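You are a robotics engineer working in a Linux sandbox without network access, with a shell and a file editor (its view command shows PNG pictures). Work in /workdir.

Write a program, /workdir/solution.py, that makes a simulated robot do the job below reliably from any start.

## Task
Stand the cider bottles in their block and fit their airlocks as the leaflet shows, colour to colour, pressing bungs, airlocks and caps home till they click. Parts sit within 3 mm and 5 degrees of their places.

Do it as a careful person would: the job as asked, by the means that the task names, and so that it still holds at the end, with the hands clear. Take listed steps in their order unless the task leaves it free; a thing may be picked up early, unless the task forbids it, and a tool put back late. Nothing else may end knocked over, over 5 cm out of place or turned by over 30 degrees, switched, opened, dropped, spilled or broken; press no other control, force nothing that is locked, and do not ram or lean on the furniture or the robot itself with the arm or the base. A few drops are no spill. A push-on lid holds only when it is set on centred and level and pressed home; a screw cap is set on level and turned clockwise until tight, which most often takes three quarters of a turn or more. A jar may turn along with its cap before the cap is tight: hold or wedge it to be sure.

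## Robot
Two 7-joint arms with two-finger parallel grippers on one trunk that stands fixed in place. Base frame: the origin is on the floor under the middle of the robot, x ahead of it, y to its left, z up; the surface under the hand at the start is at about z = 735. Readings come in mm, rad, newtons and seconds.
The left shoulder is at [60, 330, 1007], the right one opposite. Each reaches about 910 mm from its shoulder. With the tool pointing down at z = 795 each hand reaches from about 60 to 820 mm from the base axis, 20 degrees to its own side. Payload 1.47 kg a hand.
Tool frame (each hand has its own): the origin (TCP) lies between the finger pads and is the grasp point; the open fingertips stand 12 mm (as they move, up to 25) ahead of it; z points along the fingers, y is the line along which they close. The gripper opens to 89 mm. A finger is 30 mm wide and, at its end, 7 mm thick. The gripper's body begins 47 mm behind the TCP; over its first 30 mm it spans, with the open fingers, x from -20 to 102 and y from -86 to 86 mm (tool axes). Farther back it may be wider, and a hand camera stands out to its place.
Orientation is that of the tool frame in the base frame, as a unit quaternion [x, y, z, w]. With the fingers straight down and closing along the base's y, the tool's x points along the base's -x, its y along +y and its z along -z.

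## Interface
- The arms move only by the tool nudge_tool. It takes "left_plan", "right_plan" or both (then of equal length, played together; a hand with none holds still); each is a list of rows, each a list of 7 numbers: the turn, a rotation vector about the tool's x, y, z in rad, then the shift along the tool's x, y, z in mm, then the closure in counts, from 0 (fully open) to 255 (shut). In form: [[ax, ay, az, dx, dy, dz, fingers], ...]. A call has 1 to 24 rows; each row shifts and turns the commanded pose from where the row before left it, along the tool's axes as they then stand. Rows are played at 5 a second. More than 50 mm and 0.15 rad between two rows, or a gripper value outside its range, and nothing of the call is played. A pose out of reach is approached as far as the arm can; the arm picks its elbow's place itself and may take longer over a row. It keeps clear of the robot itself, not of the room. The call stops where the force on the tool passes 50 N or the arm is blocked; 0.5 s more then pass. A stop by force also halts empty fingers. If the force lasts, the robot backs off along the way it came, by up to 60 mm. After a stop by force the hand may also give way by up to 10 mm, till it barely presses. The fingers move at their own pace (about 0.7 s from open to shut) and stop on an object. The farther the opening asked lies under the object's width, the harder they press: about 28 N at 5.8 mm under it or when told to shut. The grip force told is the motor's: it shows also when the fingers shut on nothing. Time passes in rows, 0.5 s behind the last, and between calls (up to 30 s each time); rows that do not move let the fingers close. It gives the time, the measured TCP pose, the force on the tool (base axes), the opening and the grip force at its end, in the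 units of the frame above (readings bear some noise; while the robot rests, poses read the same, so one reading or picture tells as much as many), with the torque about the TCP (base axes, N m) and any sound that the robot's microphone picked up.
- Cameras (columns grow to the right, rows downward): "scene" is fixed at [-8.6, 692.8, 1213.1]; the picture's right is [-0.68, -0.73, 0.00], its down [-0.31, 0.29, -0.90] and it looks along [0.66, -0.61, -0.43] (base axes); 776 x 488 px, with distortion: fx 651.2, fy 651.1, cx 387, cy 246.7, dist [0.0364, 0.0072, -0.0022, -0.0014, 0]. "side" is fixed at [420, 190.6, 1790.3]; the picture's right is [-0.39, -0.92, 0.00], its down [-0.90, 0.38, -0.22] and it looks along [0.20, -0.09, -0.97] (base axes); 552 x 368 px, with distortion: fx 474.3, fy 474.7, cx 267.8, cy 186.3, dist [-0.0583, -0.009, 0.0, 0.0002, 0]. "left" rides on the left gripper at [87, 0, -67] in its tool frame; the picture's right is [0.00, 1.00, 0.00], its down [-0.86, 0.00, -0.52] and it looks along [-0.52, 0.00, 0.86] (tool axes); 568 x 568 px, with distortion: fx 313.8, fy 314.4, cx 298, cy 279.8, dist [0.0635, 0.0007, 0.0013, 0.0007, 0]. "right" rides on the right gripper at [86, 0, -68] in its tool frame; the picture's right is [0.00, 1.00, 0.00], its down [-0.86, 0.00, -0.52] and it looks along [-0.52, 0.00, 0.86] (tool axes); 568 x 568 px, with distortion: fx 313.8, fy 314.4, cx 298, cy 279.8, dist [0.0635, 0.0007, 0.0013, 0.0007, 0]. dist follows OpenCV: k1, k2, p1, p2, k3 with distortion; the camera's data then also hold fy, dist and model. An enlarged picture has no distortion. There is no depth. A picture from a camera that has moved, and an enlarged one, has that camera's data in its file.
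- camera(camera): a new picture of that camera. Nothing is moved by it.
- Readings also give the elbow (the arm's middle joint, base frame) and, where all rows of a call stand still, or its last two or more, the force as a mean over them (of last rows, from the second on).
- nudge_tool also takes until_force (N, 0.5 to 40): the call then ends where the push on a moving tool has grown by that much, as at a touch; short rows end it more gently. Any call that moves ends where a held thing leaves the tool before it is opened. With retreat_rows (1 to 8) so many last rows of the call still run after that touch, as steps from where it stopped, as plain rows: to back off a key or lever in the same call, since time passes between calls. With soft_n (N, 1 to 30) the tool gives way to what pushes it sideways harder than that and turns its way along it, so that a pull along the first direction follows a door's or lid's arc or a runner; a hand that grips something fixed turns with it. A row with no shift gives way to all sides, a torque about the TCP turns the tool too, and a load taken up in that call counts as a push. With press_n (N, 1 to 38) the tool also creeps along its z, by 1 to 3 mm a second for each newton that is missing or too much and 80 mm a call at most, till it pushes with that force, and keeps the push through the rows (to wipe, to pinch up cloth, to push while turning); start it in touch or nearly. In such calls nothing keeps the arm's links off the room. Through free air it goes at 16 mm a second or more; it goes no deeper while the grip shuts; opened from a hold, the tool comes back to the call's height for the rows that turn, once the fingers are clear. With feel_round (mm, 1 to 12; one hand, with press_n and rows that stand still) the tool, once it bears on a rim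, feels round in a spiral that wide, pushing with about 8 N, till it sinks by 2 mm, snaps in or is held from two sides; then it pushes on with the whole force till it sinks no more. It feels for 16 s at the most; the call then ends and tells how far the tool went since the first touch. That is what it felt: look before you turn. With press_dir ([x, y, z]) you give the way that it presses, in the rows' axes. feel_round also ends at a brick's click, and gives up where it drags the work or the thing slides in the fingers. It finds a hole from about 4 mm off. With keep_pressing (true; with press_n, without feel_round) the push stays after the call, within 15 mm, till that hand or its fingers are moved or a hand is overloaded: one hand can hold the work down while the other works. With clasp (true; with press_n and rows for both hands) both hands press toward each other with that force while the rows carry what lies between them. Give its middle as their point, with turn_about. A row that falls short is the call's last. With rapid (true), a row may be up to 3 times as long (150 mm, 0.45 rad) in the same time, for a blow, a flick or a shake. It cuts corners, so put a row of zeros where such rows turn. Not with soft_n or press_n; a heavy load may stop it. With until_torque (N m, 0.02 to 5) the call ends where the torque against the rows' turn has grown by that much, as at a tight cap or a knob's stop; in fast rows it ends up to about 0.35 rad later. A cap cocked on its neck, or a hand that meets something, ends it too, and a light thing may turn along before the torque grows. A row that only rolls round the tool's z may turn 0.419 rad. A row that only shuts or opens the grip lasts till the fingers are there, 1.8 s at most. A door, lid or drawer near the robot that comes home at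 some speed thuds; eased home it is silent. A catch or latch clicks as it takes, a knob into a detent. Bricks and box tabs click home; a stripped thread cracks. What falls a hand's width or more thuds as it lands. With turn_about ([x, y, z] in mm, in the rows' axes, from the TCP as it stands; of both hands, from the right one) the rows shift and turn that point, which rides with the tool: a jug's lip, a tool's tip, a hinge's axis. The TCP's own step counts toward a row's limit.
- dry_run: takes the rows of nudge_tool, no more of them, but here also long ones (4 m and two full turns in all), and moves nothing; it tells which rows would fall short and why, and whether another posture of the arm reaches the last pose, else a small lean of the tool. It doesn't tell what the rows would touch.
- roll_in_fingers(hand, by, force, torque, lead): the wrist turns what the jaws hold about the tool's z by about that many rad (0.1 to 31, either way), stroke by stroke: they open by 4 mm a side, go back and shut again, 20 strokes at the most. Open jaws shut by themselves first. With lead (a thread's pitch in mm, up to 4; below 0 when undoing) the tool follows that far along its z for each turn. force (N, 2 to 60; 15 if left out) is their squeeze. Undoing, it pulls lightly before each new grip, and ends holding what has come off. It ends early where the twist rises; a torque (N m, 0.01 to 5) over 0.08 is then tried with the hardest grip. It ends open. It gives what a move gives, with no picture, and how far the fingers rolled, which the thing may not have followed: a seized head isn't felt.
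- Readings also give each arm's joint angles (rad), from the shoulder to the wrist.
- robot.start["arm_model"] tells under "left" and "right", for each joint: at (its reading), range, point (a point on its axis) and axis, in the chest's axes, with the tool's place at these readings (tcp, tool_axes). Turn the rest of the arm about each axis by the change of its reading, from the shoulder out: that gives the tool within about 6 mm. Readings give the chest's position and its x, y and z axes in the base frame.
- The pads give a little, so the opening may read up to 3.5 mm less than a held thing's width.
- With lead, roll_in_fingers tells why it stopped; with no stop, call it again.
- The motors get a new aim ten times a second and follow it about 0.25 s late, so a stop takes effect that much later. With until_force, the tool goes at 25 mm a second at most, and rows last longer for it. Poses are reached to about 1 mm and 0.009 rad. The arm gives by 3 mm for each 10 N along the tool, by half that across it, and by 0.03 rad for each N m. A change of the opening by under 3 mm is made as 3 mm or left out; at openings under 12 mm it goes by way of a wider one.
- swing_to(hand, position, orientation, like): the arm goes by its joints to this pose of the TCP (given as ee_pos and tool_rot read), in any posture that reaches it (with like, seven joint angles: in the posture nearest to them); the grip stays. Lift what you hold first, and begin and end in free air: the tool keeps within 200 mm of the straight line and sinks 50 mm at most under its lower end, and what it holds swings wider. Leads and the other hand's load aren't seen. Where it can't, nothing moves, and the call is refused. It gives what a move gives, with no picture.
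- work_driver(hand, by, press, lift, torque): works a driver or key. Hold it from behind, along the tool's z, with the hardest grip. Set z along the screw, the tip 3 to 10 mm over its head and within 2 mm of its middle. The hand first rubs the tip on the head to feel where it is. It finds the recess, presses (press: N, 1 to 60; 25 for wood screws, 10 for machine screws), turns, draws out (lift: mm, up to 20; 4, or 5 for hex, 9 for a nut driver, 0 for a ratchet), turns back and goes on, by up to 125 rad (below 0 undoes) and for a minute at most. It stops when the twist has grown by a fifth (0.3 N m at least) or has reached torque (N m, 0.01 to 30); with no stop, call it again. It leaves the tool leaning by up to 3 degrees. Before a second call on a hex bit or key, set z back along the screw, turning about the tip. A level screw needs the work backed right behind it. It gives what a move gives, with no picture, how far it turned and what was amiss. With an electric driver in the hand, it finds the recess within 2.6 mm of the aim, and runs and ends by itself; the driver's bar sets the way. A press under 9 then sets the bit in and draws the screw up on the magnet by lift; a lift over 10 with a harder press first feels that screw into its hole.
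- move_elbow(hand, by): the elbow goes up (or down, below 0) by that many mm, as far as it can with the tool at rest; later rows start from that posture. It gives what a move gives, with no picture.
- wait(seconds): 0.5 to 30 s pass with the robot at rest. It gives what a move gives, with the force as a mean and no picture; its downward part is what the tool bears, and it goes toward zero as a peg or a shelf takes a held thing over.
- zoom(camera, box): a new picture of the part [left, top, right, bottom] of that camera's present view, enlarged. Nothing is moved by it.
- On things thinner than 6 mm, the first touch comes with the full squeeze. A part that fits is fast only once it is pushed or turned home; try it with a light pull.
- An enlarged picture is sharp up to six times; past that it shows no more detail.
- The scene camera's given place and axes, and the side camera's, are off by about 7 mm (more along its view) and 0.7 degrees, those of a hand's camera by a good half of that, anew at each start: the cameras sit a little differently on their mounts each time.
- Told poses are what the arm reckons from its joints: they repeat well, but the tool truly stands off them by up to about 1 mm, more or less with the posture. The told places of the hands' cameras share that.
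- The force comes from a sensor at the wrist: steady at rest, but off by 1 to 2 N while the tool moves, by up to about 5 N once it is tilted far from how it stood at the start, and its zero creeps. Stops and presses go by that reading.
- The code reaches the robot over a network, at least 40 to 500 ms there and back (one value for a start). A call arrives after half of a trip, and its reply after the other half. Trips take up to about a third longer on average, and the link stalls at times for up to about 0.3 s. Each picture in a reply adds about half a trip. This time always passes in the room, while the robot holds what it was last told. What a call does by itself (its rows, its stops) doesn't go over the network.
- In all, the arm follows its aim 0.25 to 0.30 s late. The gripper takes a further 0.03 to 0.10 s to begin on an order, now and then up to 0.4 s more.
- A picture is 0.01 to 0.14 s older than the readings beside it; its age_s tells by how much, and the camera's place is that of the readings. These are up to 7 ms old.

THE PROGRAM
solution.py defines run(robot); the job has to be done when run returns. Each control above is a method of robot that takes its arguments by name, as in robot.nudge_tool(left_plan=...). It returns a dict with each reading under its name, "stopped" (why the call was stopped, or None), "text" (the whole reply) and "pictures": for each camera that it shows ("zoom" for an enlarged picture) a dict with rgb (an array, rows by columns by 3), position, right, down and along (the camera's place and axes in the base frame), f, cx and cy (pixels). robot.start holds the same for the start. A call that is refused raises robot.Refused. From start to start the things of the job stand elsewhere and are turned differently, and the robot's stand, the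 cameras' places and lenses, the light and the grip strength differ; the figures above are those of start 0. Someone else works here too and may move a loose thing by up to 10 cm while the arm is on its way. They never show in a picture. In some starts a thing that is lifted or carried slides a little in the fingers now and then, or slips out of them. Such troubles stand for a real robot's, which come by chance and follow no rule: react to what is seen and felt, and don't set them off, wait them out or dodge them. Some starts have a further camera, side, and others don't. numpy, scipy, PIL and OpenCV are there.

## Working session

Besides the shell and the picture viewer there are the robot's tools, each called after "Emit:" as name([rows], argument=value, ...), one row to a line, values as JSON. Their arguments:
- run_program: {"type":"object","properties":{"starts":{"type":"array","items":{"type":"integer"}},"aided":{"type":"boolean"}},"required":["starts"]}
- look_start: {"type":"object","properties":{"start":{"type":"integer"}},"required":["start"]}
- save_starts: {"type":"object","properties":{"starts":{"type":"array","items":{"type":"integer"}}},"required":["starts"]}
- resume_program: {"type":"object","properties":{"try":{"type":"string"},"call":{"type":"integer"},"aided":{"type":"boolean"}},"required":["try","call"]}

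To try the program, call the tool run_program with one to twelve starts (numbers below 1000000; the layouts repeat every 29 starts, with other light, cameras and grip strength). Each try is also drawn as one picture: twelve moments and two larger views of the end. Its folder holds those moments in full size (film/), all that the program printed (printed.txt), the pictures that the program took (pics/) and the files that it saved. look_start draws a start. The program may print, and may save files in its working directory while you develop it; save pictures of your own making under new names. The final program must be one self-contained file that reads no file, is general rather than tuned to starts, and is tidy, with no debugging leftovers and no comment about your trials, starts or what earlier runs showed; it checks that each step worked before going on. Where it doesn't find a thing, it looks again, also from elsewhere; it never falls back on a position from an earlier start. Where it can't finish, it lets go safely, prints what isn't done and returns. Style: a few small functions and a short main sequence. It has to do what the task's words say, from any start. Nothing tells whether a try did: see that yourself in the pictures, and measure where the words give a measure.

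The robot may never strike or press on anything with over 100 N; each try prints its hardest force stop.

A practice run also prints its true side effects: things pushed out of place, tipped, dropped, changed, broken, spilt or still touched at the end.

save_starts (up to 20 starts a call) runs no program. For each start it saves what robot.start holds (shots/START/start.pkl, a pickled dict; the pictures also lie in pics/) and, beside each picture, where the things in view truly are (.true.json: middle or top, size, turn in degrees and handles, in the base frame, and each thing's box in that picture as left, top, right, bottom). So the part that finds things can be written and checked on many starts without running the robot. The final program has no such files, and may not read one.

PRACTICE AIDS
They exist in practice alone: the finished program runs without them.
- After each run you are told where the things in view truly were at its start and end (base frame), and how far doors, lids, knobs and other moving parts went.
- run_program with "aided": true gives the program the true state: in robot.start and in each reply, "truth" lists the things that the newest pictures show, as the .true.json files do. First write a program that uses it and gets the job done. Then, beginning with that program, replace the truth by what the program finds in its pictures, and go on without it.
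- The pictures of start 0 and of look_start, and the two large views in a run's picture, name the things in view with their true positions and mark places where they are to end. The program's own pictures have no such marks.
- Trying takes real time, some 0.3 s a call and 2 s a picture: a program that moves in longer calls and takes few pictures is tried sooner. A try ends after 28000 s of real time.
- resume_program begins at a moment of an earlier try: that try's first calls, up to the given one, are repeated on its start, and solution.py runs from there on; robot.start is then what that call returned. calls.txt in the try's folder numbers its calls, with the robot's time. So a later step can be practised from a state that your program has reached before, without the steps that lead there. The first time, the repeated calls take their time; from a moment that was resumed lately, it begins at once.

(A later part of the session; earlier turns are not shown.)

```bash
cd /workdir; cat src/h_job.py
```

```text
# ---------------------------------------------------------------- handling parts

GENTLE, FIRM = (8, 11, 14, 17, 20), (24, 28, 33, 38)
# The parts that click, with the opening at which the fingertips bear on their tops.
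TAMP_OPENING = {'bung': 8, 'airlock': 27, 'cap': 10}
# How far a fitted part may be shifted and turned from where it is thought to be.
IN_PLACE = (2, 2, 0.7, 0, 0, 0)


def let_go(arm, things=()):
    """Opens the fingers by stages, so that they do not flick the load, and draws back."""
    width = arm.width
    for opening in (width - 2.4, width + 0.8, max(opening_at(arm.pose, arm.load, things), width + min(SLACKS))):
        arm.open_to(opening)
    arm.load = None
    arm.slide(arm.aim @ BACK)


def set_down(arm, things):
    """Lowers the load straight down till it bears, and lets go."""
    part = arm.load
    if arm.width > 5:
        arm.slide(lowered(part, arm.load_pose, TABLE - 6) @ arm.grasp, step=3, until_force=4)
    part.pose = at_rest(part, arm.load_pose)
    let_go(arm, things)


def close_on(arm, part, grasp, things):
    """Goes the last of the way to the part, makes sure that it is still there and shuts the fingers."""
    arm.slide(part.pose @ grasp @ BACK)
    if not arm.slide(part.pose @ grasp, until_force=8):
        raise Trouble(f'the hand met something on its way to the {part}')
    locate(arm, part, things, table_play(part, 1))
    if norm((arm.pose - part.pose @ grasp)[:2, 3]) > 3:
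        arm.slide(part.pose @ grasp, step=3, until_force=8)
    error, opening = inv(arm.pose) @ part.pose @ grasp, arm.width
    arm.open_to(0)
    if arm.width < 5:
        arm.open_to(opening)
        raise Trouble(f'the fingers missed the {part}')
    arm.load, arm.grasp = part, grasp @ inv(frame(error[:3, 3] * (1, 0, 1), turn_of(error) * (0, 1, 0)))


def take_hold(move, part, things):
    """Goes to the part and grips it; gives False if a close look shows it the other way round."""
    arm, part.pose = move.arm, move.tool @ inv(move.grasp)
    park(arm.other, things)
    arm.open_to(opening_at(move.tool, part, things))
    arm.shunned.append(move.tool)
    travel(arm, move.tool @ BACK, things, move.joints)
    if not inspect(arm, part, things):
        return False
    try:
        close_on(arm, part, move.grasp, things)
    except Trouble:
        arm.slide(move.tool @ BACK)
        raise
    return True


def pick(move, part, things):
    """Takes hold of the part and lifts it; tells whether it did."""
    arm = move.arm
    if not take_hold(move, part, things):
        return False
    try:
        arm.slide(shifted(arm.aim, LIFT))
        check_grip(arm)
    except Trouble:
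        set_down(arm, things)
        raise
    arm.shunned.pop()
    return True


def best_reach(arm, poses, things, supports=()):
    """The easiest of these poses for the load, spun as suits the arm, and the arm's posture there."""
    move = cheapest(Reaches(arm, arm.load, shifted(pose, 3 * UP), things, supports, arm.grasp[None]).best()
                    for pose in poses)
    if move.cost == np.inf:
        raise Trouble(f'the {arm.load} cannot be set down as it is held')
    return shifted(move.tool, -3 * UP) @ inv(arm.grasp), move.joints


def line_up(arm, pose, height, joints, things):
    """Brings the load this high over the pose, with a last look at how it is held."""
    travel(arm, shifted(pose @ arm.grasp, LIFT), things, joints)
    arm.slide(shifted(pose @ arm.grasp, height * UP))
    check_grip(arm)
    arm.slide(shifted(pose @ arm.grasp, height * UP), step=5)


def put_down(arm, poses, things):
    pose, joints = best_reach(arm, poses, things)
    line_up(arm, pose, 10, joints, things)
    set_down(arm, things)


def vantage(arm, tool, joints, mouth, things):
    """A pose and posture near these from which the camera sees the mouth past the hand and its load."""
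    eye, poses = arm.camera.mount[:3, 3], [shifted(tool, LIFT)]
    pitches = (0,) if arm.load.kind == 'bottle' else (0, -0.3, 0.3, -0.6, 0.6)
    for pitch, angle, distance in itertools.product(pitches, (0.05, 0.2, 0.35, 0.5), (180, 230, 280, 340)):
        turned = tool @ frame(turn=(0, pitch, 0))
        target = apply(turned, eye + distance * np.array([-np.sin(angle), 0, np.cos(angle)]))
        poses.append(shifted(turned, mouth - target))
    poses = np.array(poses)
    postures, reached = arm.chain.approach(poses, np.tile(joints, (len(poses), 1)))
    balls = arm.balls(postures, poses)
    others = [thing for thing in things if thing is not arm.load]
    usable = reached & (gap(others, balls) > 15) & (table_gap(balls) > 15) & (room_gap(balls, arm.other) > 10)
    rim = mouth + lathe((2, PINCH[arm.load.kind].width / 2 + 8))
    merits = -0.1 * norm(postures - joints, axis=1)
    for index, pose in enumerate(poses):
        lines = sight_lines(apply(pose, eye), rim)
        seen = np.all([thing.distance(lines).min(1) > 1 for thing in (arm.load.at(pose @ inv(arm.grasp)), *others)], 0)
        sight = mouth - apply(pose, eye)
        ahead = unit(sight) @ pose[:3, 2] > 0.6
        merits[index] += 2 * seen.mean() * ahead - 0.6 * unit(sight)[2] - 0.002 * norm(sight)
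    best = np.argmax(np.where(usable, merits, -np.inf))
    return poses[best], postures[best]


def push_down(arm, force, **options):
    """Pushes straight down with this force; gives the reply."""
    reply = arm.play([np.zeros(6)] * 8, press_n=force, press_dir=(-arm.pose[2, :3]).tolist(), **options)
    arm.aim = arm.pose
    return reply


def press(arm, forces):
    """Presses ever harder; tells whether there was a click."""
    height = arm.pose[2, 3]
    for force in forces:
        reply = push_down(arm, force, soft_n=2)
        if 'snap' in (reply.get('heard') or ''):
            return True
        if reply['stopped'] or arm.pose[2, 3] < height - 8:
            break
    return False


def tamp(arms, part, things):
    """Presses a part that sits in its socket home with the fingertips; tells whether it clicked."""
    opening = TAMP_OPENING[part.kind]
    touches = np.array([tool_pose((part.height + 3.5) * UP, 0, tilt)
                        @ frame((12.3 * np.sign(tilt), 0, 3.5 - fingertip(opening)))
                        for tilt in np.radians(range(-60, 61, 15))])
    move = cheapest(Reaches(arm, part, part.pose, things, grasps=touches).best() for arm in arms)
    if move.cost == np.inf:
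        raise Trouble(f'no hand can get at the top of the {part}')
    arm, touch = move.arm, inv(part.pose) @ move.tool
    park(arm.other, things)
    arm.open_to(opening)
    travel(arm, shifted(move.tool, LIFT), things, move.joints)
    locate(arm, part, things, (2, 2, 1, 0, 0, 0))
    arm.slide(shifted(part.pose @ touch, 25 * UP))
    clicked = not arm.slide(shifted(part.pose @ touch, -6 * UP), step=3, until_force=4) and press(arm, GENTLE + FIRM)
    arm.slide(shifted(arm.aim, LIFT))
    return clicked


def aim_at_socket(arm, colour, bench):
    """Looks at the load's socket and lines the load up over it; gives the pose at which to let go."""
    kind, things = arm.load.kind, bench.things
    pose, joints = best_reach(arm, [bench.release(kind, colour)], things, bench.stack(colour))
    lookout, posture = vantage(arm, pose @ arm.grasp, joints, bench.mouth(kind, colour), things)
    travel(arm, lookout, things, posture)
    spread, radius = ((4, 4, 0.7, 0, 0, 0.02), 110) if kind == 'bottle' else ((4, 4, 0.7, 0.012, 0.012, 0), 45)
    bench.confirm(arm, bench.socket(kind, colour), things, spread, bench.mouth(kind, colour), radius)
    pose[:3, 3] = bench.release(kind, colour)[:3, 3]
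    line_up(arm, pose, bench.mouth(kind, colour)[2] - pose[2, 3] + 10, joints, things)
    return pose


def is_seen_at(arm, seat):
    """Whether a look at the load shows it upright at its seat."""
    with suppress(Trouble):
        check_grip(arm)
        return norm((arm.load_pose - seat)[:3, 3]) < 4.5 and angle_between(arm.load_pose[:3, 2], UP) < 0.07
    return False


def is_stuck(arm, free_force):
    """Draws the load up a little; if the bottle's weight comes along, sets it back and says so."""
    start = arm.pose
    arm.slide(shifted(arm.aim, 15 * UP), step=3)
    stuck = arm.read('force')[2] < free_force - 1.2
    if stuck:
        arm.slide(start, step=3, until_force=8)
    return stuck


def insert(arm, colour, bench):
    """Brings the load into its socket, by sight and then also by feel; tells whether it clicked."""
    kind = arm.load.kind
    for attempt in range(3):
        pose = aim_at_socket(arm, colour, bench)
        free_force = arm.read('force')[2]
        arm.slide(shifted(pose @ arm.grasp, (0 if kind == 'float' else -6) * UP), step=3, until_force=4)
        if attempt and kind != 'float' and arm.load_pose[2, 3] > pose[2, 3] + 4.5:
            push_down(arm, 10, feel_round=4)
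        entered = arm.width > 5 and arm.load_pose[2, 3] < pose[2, 3] + 4.5
        if kind in TAMP_OPENING:
            if entered and press(arm, GENTLE):
                return True
            if entered and is_seen_at(arm, pose) or is_stuck(arm, free_force):
                return press(arm, FIRM)
        elif entered:
            return False
        arm.slide(shifted(pose @ arm.grasp, LIFT))
        check_grip(arm)
    raise Trouble(f'the {arm.load} will not go in')


def fetch(kind, colour, bench):
    """Gets a part into a hand that can fit it, by way of better spots on the table where need be."""
    part = bench.loose(kind, colour)
    for _ in range(6):
        move = plan_move(bench.arms, part, bench.release(kind, colour), bench.things, bench.stack(colour))
        if pick(move, part, bench.things):
            if move.spot is None:
                return move.arm
            put_down(move.arm, [move.spot], bench.things)
    raise Trouble(f'the {part} cannot be brought into a useful grip')


def fit(kind, colour, bench):
    """Fits one part, sees that it sits in its place and presses it till it has clicked."""
    if (kind, colour) not in bench.fitted:
        if kind != 'bottle' and (STEPS[kind][0], colour) not in bench.fitted:
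            fit(STEPS[kind][0], colour, bench)
        arm = fetch(kind, colour, bench)
        part = arm.load
        if not insert(arm, colour, bench) and kind in TAMP_OPENING:
            bench.unclicked.append(part)
        let_go(arm)
        bench.enter(part, colour)
        bench.confirm(arm, part, [], IN_PLACE)
    part = bench.fitted[kind, colour]
    if part in bench.unclicked and tamp(bench.arms, part, bench.things):
        bench.unclicked.remove(part)


def make_room(kind, bench):
    """Moves loose parts aside that would be hard to get at once the parts of this kind are fitted."""
    coming = [Thing(kind, colour, bench.seat(kind, colour)) for colour in COLOURS]
    for part in [thing for thing in bench.others if thing.kind in STEPS]:
        cost = direct_move(bench.arms, part, part.pose, None, bench.things + coming).cost
        if cost > 5 and cost > direct_move(bench.arms, part, part.pose, None, bench.things).cost + 2:
            move = relay_move(bench.arms, part, None, bench.things, coming=coming)
            if move.cost < np.inf and pick(move, part, bench.things):
                put_down(move.arm, [move.spot], bench.things)


# ---------------------------------------------------------------- turning the labels to the front

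# How high a bottle hangs while it is turned, and how far the arm gives under it.
HOVER, SAG = 3.5 * UP, 1.4 * UP


def label_error(bottle, bench):
    """Looks from the block's front at a bottle in it; gives the turn that would bring its label there."""
    front, things = heading(-bench.block.pose[:3, 1]), bench.things
    facing = frame(bottle.pose[:3, 3], front * UP)
    move = cheapest(Reaches(arm, bottle, facing, things, grasps=LABEL_LOOKOUTS).best(8 * wrap(SPINS) ** 2)
                    for arm in bench.arms)
    if move.cost == np.inf:
        raise Trouble(f'no camera can get a view of the label of the {bottle}')
    park(move.arm.other, things)
    travel(move.arm, move.tool, things, move.joints)
    return wrap(front - label_heading(bottle, bench.confirm(move.arm, bottle, things, IN_PLACE)))


def centre(arm, colour, bench):
    """Shifts the bottle that hangs in its hole to the hole's middle, seeing both from where the hand is."""
    bottle, mouth = arm.load, bench.mouth('bottle', colour)
    locate(arm, bench.block, bench.things, (2, 2, 0, 0, 0, 0.02), mouth, 110)
    wanted = shifted(bench.seat('bottle', colour), HOVER)
    seen, _ = refine(bottle.at(wanted), [arm.camera.look(mouth, 80)], (2, 2, 0, 0, 0, 0), (4, 2, 1),
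                     shape=bottle.shape[1:3])
    arm.slide(shifted(arm.aim, np.clip((wanted - seen)[:3, 3], -2, 2)))


def twist(colour, angle, bench):
    """Raises a bottle a little in its hole, turns it by as much of the angle as one grip allows and sets it back."""
    bottle, things = bench.fitted['bottle', colour], bench.things
    move, stages = plan_turn(bench.arms, bottle, angle, things)
    arm = move.arm
    take_hold(move, bottle, things)
    neck, start = frame(apply(arm.load_pose, bottle.height * UP)), shifted(arm.aim, HOVER + SAG)
    with suppress(Trouble):
        if all(arm.slide(neck @ yawed(stage) @ inv(neck) @ start) for stage in (0, *stages)):
            arm.shunned.pop()
            centre(arm, colour, bench)
    arm.slide(shifted(arm.aim, -3 * HOVER), step=3, until_force=4)
    let_go(arm, things)
    bottle.pose = bench.seat('bottle', colour)


def face_front(colour, bench):
    """Turns a bottle in its hole till its label is seen to face the block's front."""
    fit('bottle', colour, bench)
    bottle = bench.fitted['bottle', colour]
    for _ in range(10):
        error = label_error(bottle, bench)
        bottle.pose = bench.seat('bottle', colour)
        if abs(error) < 0.03:
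            bench.faced.append(bottle)
            return
        twist(colour, error, bench)


# ---------------------------------------------------------------- the job

TRIES = 14


def free_hands(bench):
    """Puts down whatever a hand still holds: at a free spot or, failing that, where the hand is."""
    for arm in bench.arms:
        if arm.load and arm.width > 5:
            with suppress(Trouble):
                spots = free_spots(arm.load, bench.things)
                put_down(arm, [pose for spot in spots for pose in put_poses(arm.load, spot)], bench.things)
        if arm.load and arm.width > 5:
            set_down(arm, bench.things)
        arm.load = None


def persist(bench, step, *arguments):
    """Does a step; after trouble, frees the hands, looks at everything again and tries anew."""
    for attempt in range(TRIES):
        try:
            free_hands(bench)
            if attempt or not bench.block:
                bench.survey(thorough=attempt > 1)
            return step(*arguments, bench)
        except Trouble as trouble:
            print(f'Trouble: {trouble}.')
    raise Trouble('too many tries')


def fit_both(kind, bench):
    for colour in COLOURS:
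        persist(bench, make_room, kind)
        persist(bench, fit, kind, colour)


def finish(bench):
    """Takes the hands clear, empty, and tells what is not done."""
    with suppress(Trouble):
        free_hands(bench)
    for arm in bench.arms:
        with suppress(Trouble):
            park(arm, bench.things)
    for kind, colour in itertools.product(STEPS, COLOURS):
        if (kind, colour) not in bench.fitted:
            print(f'Not done: the {kind} of the {colour} side is not fitted.')
        elif bench.fitted[kind, colour] in bench.unclicked:
            print(f'Not sure: the {colour} {kind} was pressed hard, but no click was heard.')
        elif kind == 'bottle' and bench.fitted[kind, colour] not in bench.faced:
            print(f'Not done: the label of the {colour} bottle does not face the front.')


def run(robot):
    readings = dict(robot.start)
    left, right = Arm(robot, 'left', readings), Arm(robot, 'right', readings)
    left.other, right.other = right, left
    bench = Bench([left, right])
    with suppress(Trouble):
        fit_both('bottle', bench)
        for colour in COLOURS:
            with suppress(Trouble):
                persist(bench, face_front, colour)
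        for kind in ('bung', 'airlock', 'float', 'cap'):
            fit_both(kind, bench)
    finish(bench)
```

```bash
cd /workdir; cat src/a_head.py src/b_things.py src/f_look.py
```

```text
"""Stands two cider bottles in their block, labels to the front, and fits bungs, airlocks, floats and caps.

Lengths are in mm and poses are 4x4 matrices in the base frame. A part's own frame has its
origin under the part's middle and z up, as the part stands when it is assembled.
"""
import copy
import itertools
from collections import namedtuple
from contextlib import suppress
from dataclasses import dataclass

import cv2
import numpy as np
from numpy.linalg import inv, norm
from scipy.spatial.transform import Rotation

UP = np.array([0.0, 0.0, 1.0])
TABLE = 735.0


class Trouble(Exception):
    """A step did not go as planned."""


# ---------------------------------------------------------------- geometry

def frame(position=(0, 0, 0), turn=(0, 0, 0)):
    """The pose with this position and rotation vector."""
    pose = np.eye(4)
    pose[:3, :3] = Rotation.from_rotvec(turn).as_matrix()
    pose[:3, 3] = position
    return pose


def framed(position, axes):
    """The pose with this position and these x, y and z axes."""
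    return frame(position, Rotation.from_matrix(np.transpose(axes)).as_rotvec())


def turn_of(poses):
    return Rotation.from_matrix(poses[..., :3, :3]).as_rotvec()


def yawed(angle):
    return frame(turn=(0, 0, angle))


def shifted(pose, offset):
    return frame(offset) @ pose


def apply(pose, points):
    return np.asarray(points, float) @ pose[:3, :3].T + pose[:3, 3]


def unit(vector):
    return vector / norm(vector, axis=-1, keepdims=True)


def wrap(angle):
    return (angle + np.pi) % (2 * np.pi) - np.pi


def angle_between(a, b):
    return float(np.arccos(np.clip(unit(a) @ unit(b), -1, 1)))


def heading(vector):
    return float(np.arctan2(vector[1], vector[0]))


def first(items):
    return items[0]


def circle(count):
    return np.arange(count) * 2 * np.pi / count


def lathe(*profile):
    """Points on the circles (height, radius) about z."""
    c, s = np.cos(circle(40)), np.sin(circle(40))
    return np.vstack([np.column_stack([r * c, r * s, np.full(40, h)]) for h, r in profile])


def box(xs, ys, zs):
    return np.array(list(itertools.product(xs, ys, zs)), float)

# ---------------------------------------------------------------- the things

HOLES = {'red': (-56, 5.8, 0), 'green': (56, 5.8, 0)}

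# Each shape is a stack of convex pieces; 'colour' stands for the part's own red or green.
# Flat pieces are rims and marks that show in pictures.
SHAPES = {
    'bottle': [('any', lathe((0, 27), (3, 29), (35, 29))),
               ('colour', lathe((35, 29.3), (88.3, 29.3))),
               ('amber', lathe((88.3, 29), (95, 29), (111.5, 21.3), (127, 12.8))),
               ('glass', lathe((127, 13.5), (150, 13.5))),
               ('rim', lathe((150.1, 13.5))),
               ('rim', lathe((150.2, 10.6)))],
    'bung': [('colour', lathe((0, 7.5), (3.8, 8.8), (16, 8.8))),
             ('colour', lathe((16, 14), (30, 14))),
             ('colour', lathe((30.1, 14))),
             ('any', lathe((30.2, 5.5)))],
    'airlock': [('colour', lathe((0, 2.9), (1.5, 4), (20, 4))),
                ('colour', lathe((20, 9), (24, 9))),
                ('colour', lathe((24, 9), (30, 17.5), (34, 17.5))),
                ('glass', lathe((34, 17.5), (75, 17.5))),
                ('rim', lathe((75.1, 17.5))),
                ('rim', lathe((75.2, 14.8))),
                ('rim', lathe((34.1, 4), (61, 4)))],
    'float': [('pale', lathe((0, 11.2), (31.7, 11.1))),
              ('pale', lathe((31.7, 11.1), (34, 11.1), (34.7, 10.8), (35, 10.1))),
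              ('pale', lathe((-0.1, 11.2))),
              ('pale', lathe((-0.2, 8.8)))],
    'cap': [('colour', lathe((0, 21), (9, 21))),
            ('colour', lathe((9, 21.1), (11.9, 21.1), (12.7, 20.7), (13, 20))),
            ('colour', lathe((-0.1, 21))),
            ('colour', lathe((-0.2, 18.8)))],
    'block': [('wood', box((-115, 115), (-55, 55), (0, 46))),
              ('red', box((-82, -30), (-50, -31), (46.3,))),
              ('green', box((30, 82), (-50, -31), (46.3,))),
              ('any', lathe((46.1, 30.4)) + HOLES['red']),
              ('any', lathe((46.1, 30.4)) + HOLES['green'])],
    'holder': [('wood', box((-65, 65), (-25, 25), (0, 26)))],
    'leaflet': [('pale', box((-210, 210), (y, 195), (0, 1.9 * (y + 35)))) for y in range(0, 140, 35)],
    'clutter': [('any', box((0, 700), (-800, 800), (0, 160)))],
}
BOXES = ('block', 'holder', 'leaflet', 'clutter')
# These look alike both ways up but for the bore in their lower end, which is their last piece.
CUPS = ('float', 'cap')


@dataclass(eq=False)
class Thing:
    kind: str
    colour: str = ''
    pose: np.ndarray = None

    def __str__(self):
        return f'{self.colour} {self.kind}'.strip()

    @property
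    def shape(self):
        """Each piece's material and its points in the thing's own frame."""
        return [(self.colour if material == 'colour' else material, points) for material, points in SHAPES[self.kind]]

    @property
    def points(self):
        return np.vstack([points for _, points in SHAPES[self.kind]])

    @property
    def height(self):
        return self.points[:, 2].max()

    @property
    def middle(self):
        return apply(self.pose, self.height / 2 * UP)

    def at(self, pose):
        return Thing(self.kind, self.colour, pose)

    def turned_over(self):
        return self.at(self.pose @ frame(self.height * UP, (np.pi, 0, 0)))

    def distance(self, points):
        """How far the points lie outside the boxes or cylinders round the pieces."""
        x, y, z = np.tensordot(self.pose[:3, :3].T, np.moveaxis(points - self.pose[:3, 3], -1, 0), 1)
        local = np.array([x, y, z] if self.kind in BOXES else [np.sqrt(x * x + y * y), z])
        distances = []
        for material, corners in SHAPES[self.kind]:
            low, high = (bound[-len(local):].reshape(-1, *[1] * x.ndim) for bound in (corners.min(0), corners.max(0)))
            if high[-1] > low[-1] and material != 'rim':
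                beyond = np.maximum(local - high, low - local)
                distances.append(np.sqrt(np.sum(np.maximum(beyond, 0) ** 2, 0)) + np.minimum(beyond.max(0), 0))
        return np.min(distances, 0)

    def balls(self):
        """Small balls (x, y, z, radius) on the part's rims, in its own frame."""
        return np.insert(self.points[::5], 3, 3, axis=1)


def fingertip(width):
    """How far the fingertips stand ahead of the TCP at this opening."""
    return np.sqrt(55 ** 2 - (width / 2 - 9) ** 2) - 30.22


def finger_shape(width):
    """The fingers' pads, plates and links in the tool frame."""
    tip, side, bend = fingertip(width), 0.507 * width - 0.19, np.linspace(0, np.pi / 2, 5)
    pieces = []
    for inner, outer, back, half, corner in ((0, 1.4, 0.33, 14.73, 3.1), (1.4, 6.15, 0, 16.68, 4),
                                             (6.15, 13.14, 11, 8.36, 0.4)):
        rim = [*zip(half + corner * (np.cos(bend) - 1), tip - back + corner * (np.sin(bend) - 1)), (half, tip - 38)]
        points = np.vstack([box((-x, x), (side + inner, side + outer), (z,)) for x, z in rim])
        pieces += [('dark', points), ('dark', points * [1, -1, 1])]
    return pieces


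def hand_shape(width):
    """All of the hand that its camera sees."""
    tip, side = fingertip(width), width / 2
    link = np.vstack([box((-14, 14), (side, side + 22), (tip - 32,)), box((-20, 20), (0, 66), (-55,))])
    return finger_shape(width) + [('dark', link), ('dark', link * [1, -1, 1]),
                                  ('dark', box((0, 42), (-120, 120), (-60, -46)))]
# ---------------------------------------------------------------- the hands' cameras

class Camera:
    """A hand's camera: its place on the tool, its colours and how it sits askew on its mount."""

    def __init__(self, arm):
        self.arm, self.tint, self.correction, self.fingers = arm, None, np.eye(4), []
        self.lens = View(arm.readings['pictures'][arm.name], (0, 0), np.eye(4))
        self.mount = inv(arm.pose) @ self.lens.told

    def shoot(self, point=None, radius=0):
        """A whole view, or an enlarged one of this much round the point."""
        robot, name = self.arm.robot, self.arm.name
        if point is None:
            picture = self.arm.call(robot.camera, camera=name)['pictures'][name]
        else:
            self.lens.pose = self.arm.pose @ self.mount @ self.correction
            half = np.clip(radius / self.lens.scale(point), 48, self.lens.size.min() / 2 - 2)
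            middle = np.clip(self.lens.project(point), half, self.lens.size - 1 - half)
            window = [int(edge) for edge in (*(middle - half), *(middle + half))]
            picture = self.arm.call(robot.zoom, camera=name, box=window)['pictures']['zoom']
        self.tint = self.tint or table_tint(picture['rgb'])
        return View(picture, self.tint, self.correction)

    def look(self, point=None, radius=0):
        """Such a view with the hand's own pixels hidden."""
        view = self.shoot(point, radius)
        view.hide(hand_shape(self.arm.width), self.arm.pose, 3)
        return view

    def see_fingers(self):
        """Finds the camera's true place on the tool from the open and the shut fingers."""
        for width, radius in ((89, 62), (0, 30)):
            self.arm.open_to(width)
            view = self.shoot(apply(self.arm.pose, (0, 0, 12)), radius)
            self.mount = inv(self.arm.pose) @ view.told
            self.fingers.append((view, finger_shape(self.arm.width), self.arm.pose))
        self.calibrate([], np.eye(4), (12, 5, 2, 1))

    def calibrate(self, sights, pose, reaches=(6, 3, 1.5, 1)):
        """Fits the correction to the fingers and to these sights of one thing that rests at about this pose."""
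        everything = [(view, shape) for view, shape, _ in self.fingers] + sights

        def place(offsets):
            resting = pose @ frame(offsets[6:9], (0, 0, offsets[9]))
            poses = [tool for _, _, tool in self.fingers] + [resting] * len(sights)
            change = inv(frame(offsets[:3], offsets[3:6]))
            return [view.pose @ change @ inv(view.pose) @ seen for (view, _), seen in zip(everything, poses)]

        offsets, _ = align(everything, place, (4, 4, 4, 0.007, 0.007, 0.007, 3, 3, 0.7, 0.02), reaches)
        self.correction = self.correction @ frame(offsets[:3], offsets[3:6])
        for view, _ in everything:
            view.pose = view.told @ self.correction


# Places of the left tool, with azimuth and tilt in degrees; the right one's are mirrored.
LOOKOUTS = ((480, 360, 1110, 0, 31), (600, 330, 1080, -50, 10), (620, 100, 1080, 0, 10), (420, 60, 1110, 0, 38))
MORE_LOOKOUTS = ((380, 200, 1060, 0, 15), (600, 420, 1060, 40, 30), (700, 240, 1090, -20, 30), (660, 0, 1080, -60, 25))


def tour(arm, lookouts, things):
    """The arm's views from the lookouts that it can reach; the first tour also calibrates its camera."""
    camera, views = arm.camera, []
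    fresh = not camera.fingers
    park(arm.other, things)
    for x, y, z, azimuth, tilt in lookouts:
        try:
            travel(arm, tool_pose((x, y * arm.side, z), *np.radians([azimuth * arm.side, tilt])), things)
        except Trouble:
            continue
        if not camera.fingers:
            camera.see_fingers()
        if arm.width > 2:
            arm.open_to(0)
        views.append(camera.look())
    block = fresh and find('block', '', views, [])
    if block:
        camera.calibrate([(view, block.shape) for view in views], block.pose)
    return views


# The share of its outline that a close look has to show of a thing.
LEAST_SHARE = {'block': 0.3, 'bottle': 0.27, 'bung': 0.38, 'airlock': 0.33, 'float': 0.4, 'cap': 0.35}


def sight_lines(eye, points):
    """Points along the lines from the eye to just short of these points."""
    return (eye + np.linspace(0.15, 0.9, 30)[:, None, None] * (points - eye)).swapaxes(0, 1)


def locate(arm, thing, things, spread, point=None, radius=None):
    """Corrects the thing's pose by a close look at it, or at this point of it; returns the view."""
    point = thing.middle if point is None else point
    view = arm.camera.look(point, radius or norm(np.ptp(thing.points, axis=0)) / 2 + 15)
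    if arm.load:
        arm.load.pose = arm.load_pose
    points = apply(thing.pose, thing.points[::7])
    for other in things:
        lines = sight_lines(view.eye, points[other.distance(points) > 2])
        if other is not thing and np.any(other.distance(lines) < 0):
            view.hide(other.shape, other.pose, 8)
    sunk = thing.kind == 'bottle' and support_height(thing.middle, things) > thing.pose[2, 3] + 25
    shape = thing.shape[1:] if sunk else thing.shape
    pose, share = refine(thing, [view], spread, shape=shape)
    if share < 1.5 * LEAST_SHARE[thing.kind]:
        starts = [thing.at(shifted(thing.pose, offset)) for offset in lathe((0, 2.2 * spread[0]))[::5]]
        fits = [refine(start, [view], spread, shape=shape) for start in starts]
        pose, share = max([(pose, share), *fits], key=lambda fit: fit[1])
    if share < LEAST_SHARE[thing.kind]:
        raise Trouble(f'the {thing} is not where it was expected')
    thing.pose = pose
    return view


def is_turned_over(part, view):
    """Whether the end of the part that faces the camera is open where it should be closed, or the reverse."""
    lower_end = (view.eye - part.middle) @ part.pose[:3, 2] < 0
    opened = part.at(part.pose) if lower_end else part.turned_over()
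    opened.pose, _ = refine(opened, [view], (1, 1, 1, 0, 0, 0), (2, 1), shape=part.shape[-2:-1])
    _, share = refine(opened, [view], (0.1, 0.1, 0.1, 0, 0, 0), (1,), shape=part.shape[-1:])
    return (share > 0.33) != lower_end


def inspect(arm, part, things):
    """Corrects a loose part's pose by a close look; tells whether it is the way round that it was thought."""
    axis = part.pose[:3, 2].copy()
    try:
        view = locate(arm, part, things, table_play(part, 1))
    except Trouble:
        if part.kind not in CUPS:
            raise
        part.pose = part.turned_over().pose
        view = locate(arm, part, things, table_play(part, 1))
    if part.kind in CUPS and is_turned_over(part, view):
        part.pose = part.turned_over().pose
    return axis @ part.pose[:3, 2] > 0


def check_grip(arm):
    """Checks that the hand holds its load, and sees how the load sits between the fingers."""
    part, width = arm.load, PINCH[arm.load.kind].width
    if not (0.6 if part.kind == 'bung' else 0.8) * width < arm.width < width + 4:
        raise Trouble(f'the {part} is not properly in the hand')
    part.pose = arm.load_pose
    take = arm.camera.look if part.kind == 'bottle' else arm.camera.shoot
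    view = take(part.middle, norm(np.ptp(part.points, axis=0)) / 2 + 8)
    shape = part.shape
    if part.kind == 'bung':
        across = unit(arm.grasp[:3, 1] * [1, 1, 0])
        squash = min(arm.width / width, 1) - 1
        shape = [(material, points + squash * np.outer(points @ across, across)) for material, points in shape]
    pinch = arm.pose @ frame((0, 0, fingertip(arm.width) - 8))
    play, share = np.array([3, 0.6, 3, 0.015, 0.09, 0.015]), -1
    for shift, scale, reach in ((0, 1, 10), (0, 1, 3), (-3, 1, 3), (3, 1, 3), (0, 2.5, 24)):
        fit = refine(part.at(part.pose @ frame(shift * UP)), [view], scale * play, (reach, reach / 2.5 + 1, 2, 1),
                     pinch, shape)
        if fit[1] > share + 0.03 * scale:
            pose, share = fit
    if share < LEAST_SHARE[part.kind]:
        raise Trouble(f'the {part} cannot be made out in the hand')
    arm.grasp = inv(pose) @ arm.pose


# Half of the angle that a bottle's label spans, and the heights of the label and of the sleeve above it.
LABEL_ANGLE, LABEL_HEIGHTS, SLEEVE_HEIGHTS = 0.84, np.arange(47, 77), np.arange(81, 87)
# Tool poses from which the camera sees a label that faces along the bottle's x.
LABEL_LOOKOUTS = np.array([tool_pose((170, 0, 115), np.pi, 0.96), tool_pose((130, 0, 110), np.pi, 0.87),
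                           tool_pose((70, 0, 200), 0, -0.45)])


def label_heading(bottle, view):
    """The way that a standing bottle's label faces; away from the camera if none of it shows."""
    angles = circle(720)
    outward = np.column_stack([np.cos(angles), np.sin(angles), np.zeros_like(angles)])
    ring = bottle.pose[:3, 3] + 29.3 * outward
    on_label, on_sleeve = (np.mean(view.labels_at(view.project(ring + heights[:, None, None] * UP))
                                   == LABELS[bottle.colour], 0) for heights in (LABEL_HEIGHTS, SLEEVE_HEIGHTS))
    shown = (on_sleeve > 0.5) & (np.sum(unit((view.eye - ring) * (1, 1, 0)) * outward, 1) > 0.3)
    if shown.mean() < 0.25:
        raise Trouble(f'the sleeve of the {bottle} cannot be made out')
    merits = (np.abs(wrap(angles[:, None] - angles)) < LABEL_ANGLE) @ (shown * (1 - 2 * on_label))
    return heading(np.exp(merits - merits.max()) @ outward)
```

```bash
cd /workdir; cat src/d_arm.py; cat dev/of2.py dev/mkd.sh; ls; ls runs 2>/dev/null | tail -30
```

```text
# ---------------------------------------------------------------- the arms

LINK = 62


def hand_balls(width):
    """Balls (x, y, z, radius) in the tool frame that fill the hand at this opening."""
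    tip, side = fingertip(width), width / 2
    half = [(x, side + 3.2, tip - back, 3.2) for x in np.linspace(-13, 13, 5) for back in (3.2, 12, 22, 32)]
    half += [(x, side + 7.5, tip - back, 6) for x in (-3, 3) for back in (16, 26)]
    half += [(x, side + out, tip - back, 10) for x in (-6, 6) for out, back in ((10, 46), (24, 60))]
    half += [(0, 0.35 * width + 46, -0.3 * width - 39, 14), (0, 22, -77, 31), (0, 15, -110, 39)]
    middle = [(91, 0, -77, 21), (63, 0, -98, 15), (-40, 0, -90, 24), (0, 0, -150, 43), (0, 0, -200, 52),
              (0, 0, -247, 58)]
    return np.vstack([half, np.array(half) * [1, -1, 1, 1], middle])


def carried(poses, balls):
    """The balls as each of these poses places them."""
    centres = balls[:, :3] @ np.swapaxes(poses[..., :3, :3], -1, -2) + poses[..., None, :3, 3]
    return np.concatenate([centres, np.broadcast_to(balls[:, 3:], (*centres.shape[:-1], 1))], -1)


def tool_pose(position, azimuth, tilt):
    """The fingers point down but for a tilt toward the azimuth; the camera is on that side."""
    return frame(position, (0, 0, azimuth)) @ frame(turn=(0, -tilt, 0)) @ frame(turn=(np.pi, 0, 0))


class Chain:
    """An arm's kinematics, for many postures at once."""

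    def __init__(self, model, chest, side):
        self.side = side
        self.at = np.array(model['at'])
        self.limits = np.array(model['range']).T + [[0.12], [-0.12]]
        self.limits[0, 3] = 0.6
        self.points, self.axes = apply(chest, model['point']), unit(np.array(model['axis'])) @ chest[:3, :3].T
        self.tool = chest @ framed(model['tcp'], model['tool_axes'])

    def forward(self, joints):
        """The tool's poses, and the joints' points and axes."""
        poses, points, axes = np.tile(np.eye(4), (len(joints), 1, 1)), [], []
        for point, axis, angles in zip(self.points, self.axes, (joints - self.at).T):
            points.append(poses[:, :3, :3] @ point + poses[:, :3, 3])
            axes.append(poses[:, :3, :3] @ axis)
            poses[:, :3, :3] = poses[:, :3, :3] @ Rotation.from_rotvec(np.outer(angles, axis)).as_matrix()
            poses[:, :3, 3] = points[-1] - poses[:, :3, :3] @ point
        return poses @ self.tool, np.stack(points, 1), np.stack(axes, 1)

    def approach(self, targets, joints, rounds=12):
        """Postures near these that reach the targets, and whether each does."""
        for _ in range(rounds):
            poses, points, axes = self.forward(joints)
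            turns = Rotation.from_matrix(targets[:, :3, :3] @ np.swapaxes(poses[:, :3, :3], 1, 2))
            errors = np.hstack([(targets - poses)[:, :3, 3] / 300, turns.as_rotvec()])
            slopes = np.concatenate([np.cross(axes, poses[:, None, :3, 3] - points) / 300, axes], 2)
            damping = 1e-3 + 0.3 * np.sum(errors ** 2, 1)
            square = np.swapaxes(slopes, 1, 2) @ slopes + damping[:, None, None] * np.eye(6)
            steps = (slopes @ np.linalg.solve(square, errors[..., None]))[..., 0]
            joints = joints + steps / np.maximum(1, np.abs(steps).max(1, keepdims=True) / 0.5)
            joints = np.clip(joints, *self.limits)
        return joints, norm(errors, axis=1) < 2e-3

    def solve(self, targets):
        """Postures with the elbow up that reach the targets, and whether each does."""
        wrists = targets[:, :3, 3] - 247 * targets[:, :3, 2] - self.points[0]
        joints = np.tile([0, 0.1, 0, 1.9, 0, 1.1, 0], (len(targets), 1))
        joints[:, 0] = -self.side * np.arctan2(wrists[:, 1], wrists[:, 0])
        poses, _, axes = self.forward(joints)
        twists = np.sum(np.cross(poses[:, :3, 1], targets[:, :3, 1]) * axes[:, 6], 1)
        joints[:, 6] = np.arctan2(twists, np.sum(poses[:, :3, 1] * targets[:, :3, 1], 1))
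        return self.approach(targets, joints, 22)

    def within_reach(self, targets):
        """The targets, drawn in level toward the shoulder where the wrist would be too far out."""
        wrists = targets[:, :3, 3] - 247 * targets[:, :3, 2] - self.points[0]
        allowed = np.sqrt(np.maximum(615 ** 2 - wrists[:, 2] ** 2, 300 ** 2))
        excess = np.maximum(np.hypot(*wrists[:, :2].T) - allowed, 0)
        targets = targets.copy()
        targets[:, :2, 3] -= unit(wrists[:, :2]) * excess[:, None]
        return targets

    def strain(self, joints):
        """A cost that grows as a posture nears its limits or a stretched elbow."""
        spare = np.minimum(joints - self.limits[0], self.limits[1] - joints)
        return np.sum(np.maximum(0, 1 - spare / 0.4) ** 2, 1) + 0.15 * np.sum(joints[:, [2, 4]] ** 2, 1)

    def link_balls(self, joints):
        _, points, _ = self.forward(joints)
        centres = [points[:, a] + share * (points[:, b] - points[:, a])
                   for a, b, shares in ((1, 3, (0.4, 0.7)), (3, 4, (0, 0.25, 0.5, 0.75, 1))) for share in shares]
        return np.dstack([np.stack(centres, 1), np.full((len(joints), len(centres)), LINK)])


class Arm:
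    """One arm: its readings, the pose last asked of it, what it holds and its plain moves."""

    def __init__(self, robot, name, readings):
        self.robot, self.name, self.readings = robot, name, readings
        self.side = 1 if name == 'left' else -1
        chest = framed(readings['chest position'], readings['chest axes'])
        self.chain = Chain(readings['arm_model'][name], chest, self.side)
        self.aim, self.closure, self.trail = self.pose, 0, [self.joints]
        self.load, self.grasp, self.other = None, None, None
        self.camera, self.shunned = Camera(self), []

    def read(self, key):
        return np.array(self.readings[f'{self.name}_{key}'], float)

    @property
    def pose(self):
        return frame(self.read('ee_pos'), Rotation.from_quat(self.read('tool_rot')).as_rotvec())

    @property
    def joints(self):
        return self.read('joint angles')

    @property
    def width(self):
        return float(self.read('gripper_width'))

    @property
    def load_pose(self):
        return self.pose @ inv(self.grasp)

    def call(self, control, **arguments):
        try:
            reply = control(**arguments)
        except self.robot.Refused as refusal:
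            raise Trouble(f'the {self.name} arm refused: {refusal}') from None
        self.readings.update(reply)
        return reply

    def swing(self, pose, joints):
        """Goes to the pose by the joints or, where that is refused, along the same curve by the tool."""
        try:
            reply = self.call(self.robot.swing_to, hand=self.name, position=pose[:3, 3].tolist(), like=joints.tolist(),
                              orientation=Rotation.from_matrix(pose[:3, :3]).as_quat().tolist())
            arrived = not reply['stopped']
        except Trouble:
            curve = self.chain.forward(np.linspace(self.joints, joints, 4)[1:-1])[0]
            arrived = all(self.slide(stop) for stop in (*curve, pose))
        self.aim = pose if arrived else self.pose
        if not arrived:
            raise Trouble(f'the {self.name} arm was stopped on its way')

    def play(self, rows, **options):
        plan = [[*map(float, row), self.closure] for row in rows]
        return self.call(self.robot.nudge_tool, **{f'{self.name}_plan': plan}, **options)

    def slide(self, target, step=15, **options):
        """Goes straight to the target; tells whether it got there."""
        change = inv(self.aim) @ target
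        turn, shift = turn_of(change), change[:3, 3]
        count = min(int(max(norm(shift) / step, norm(turn) / 0.08)) + 1, 24)
        rows = [[*turn / count, *shift / count @ frame(turn=turn * row / count)[:3, :3]] for row in range(count)]
        stopped = self.play(rows, **options)['stopped']
        arrived = not stopped and norm((self.pose - target)[:3, 3]) < 4
        self.aim = target if arrived else self.pose
        return arrived

    def open_to(self, width):
        self.closure = int(np.clip(round((88.8 - width) / 0.351), 0, 255))
        self.play([np.zeros(6)])

    def balls(self, joints, poses=None):
        """Balls that cover the arm, the hand and its load in each of these postures."""
        poses = self.chain.forward(joints)[0] if poses is None else poses
        balls = [carried(poses, hand_balls(self.width)), self.chain.link_balls(joints)]
        if self.load:
            balls.append(carried(poses @ inv(self.grasp), self.load.balls()))
        return np.concatenate(balls, 1)
exec(open('/workdir/dev/w.py').read())
import re
for d in sorted(glob.glob(f'/workdir/runs/{sys.argv[1]}_start*')):
    fs=sorted(glob.glob(d+'/*.pkl'),key=lambda f:int(os.path.basename(f).split('_')[0]))
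    fs=[f for f in fs if 'survey' not in f]
    for i,f in enumerate(fs[:-1]):
        if f.endswith('grip_float.pkl') and fs[i+1].endswith('loc_float.pkl') and fs[i-1].endswith('loc_airlock.pkl'):
            a,g,l=[pickle.load(open(x,'rb')) for x in fs[i-1:i+2]]
            def tr(r,name,p):
                c=[t for t in r['truth'] if t['name']==name]
                return min(c,key=lambda t:norm(np.array(t['centre'])-p)) if c else None
            top=apply(a['result'],75*UP); A=tr(a,'airlock',top); G=tr(g,'float',top); F=tr(l,'float',top)
            R=g['tool'][:3,:3]; y=unit(R[:,1]*[1,1,0]); x=np.cross(y,-UP); B=np.array([x,y])[:,:2]
            tilt=np.degrees(np.arctan2(R[2,0],-R[2,2]))
            ea=top[:2]-A['centre'][:2]; eg=apply(g['result'],17.5*UP)[:2]-G['centre'][:2]
            loc=(inv(g['result'])@g['tool']@frame((0,0,fingertip(22)-4)))[:3,3]
            fin=np.array(F['centre'][:2])-A['centre'][:2]; seen=l['result'][:2,3]-top[:2]
            print(d[-7:],f'tilt{tilt:4.0f} pinch{loc[[0,2]].round()} ftilt {G["tilt"]}/{np.degrees(angle_between(g["result"][:3,2],UP)):.1f} aim',(B@(ea-eg)).round(1),'final',(B@fin).round(1),f'{norm(fin):.1f}','seen',(B@seen).round(1),F['tilt'])
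#!/bin/bash
# dev build: all modules plus logging hook
cd /workdir; (for m in src/*.py; do cat $m; echo; echo; done; cat dev/hook.py "$@") > solution.py; python3 -m py_compile solution.py
__pycache__
dev
m.png
m2.png
m_side0.png
m_side1.png
mont.py
pics
runs
shots
solution.py
src
start0
tab.py
tab.txt
028_start1166
028_start1172
028_start1175
028_start1177
028_start1181
028_start1183
028_start1185
028_start1186
028_start1188
029_start1190
029_start1193
029_start1195
029_start1207
029_start1210
029_start1214
030_start1027
030_start1028
030_start1029
030_start1030
030_start1031
030_start1032
030_start1033
030_start1034
030_start1035
030_start1036
030_start1037
030_start1038
031_start1036
032_start1036
033_start1032
```

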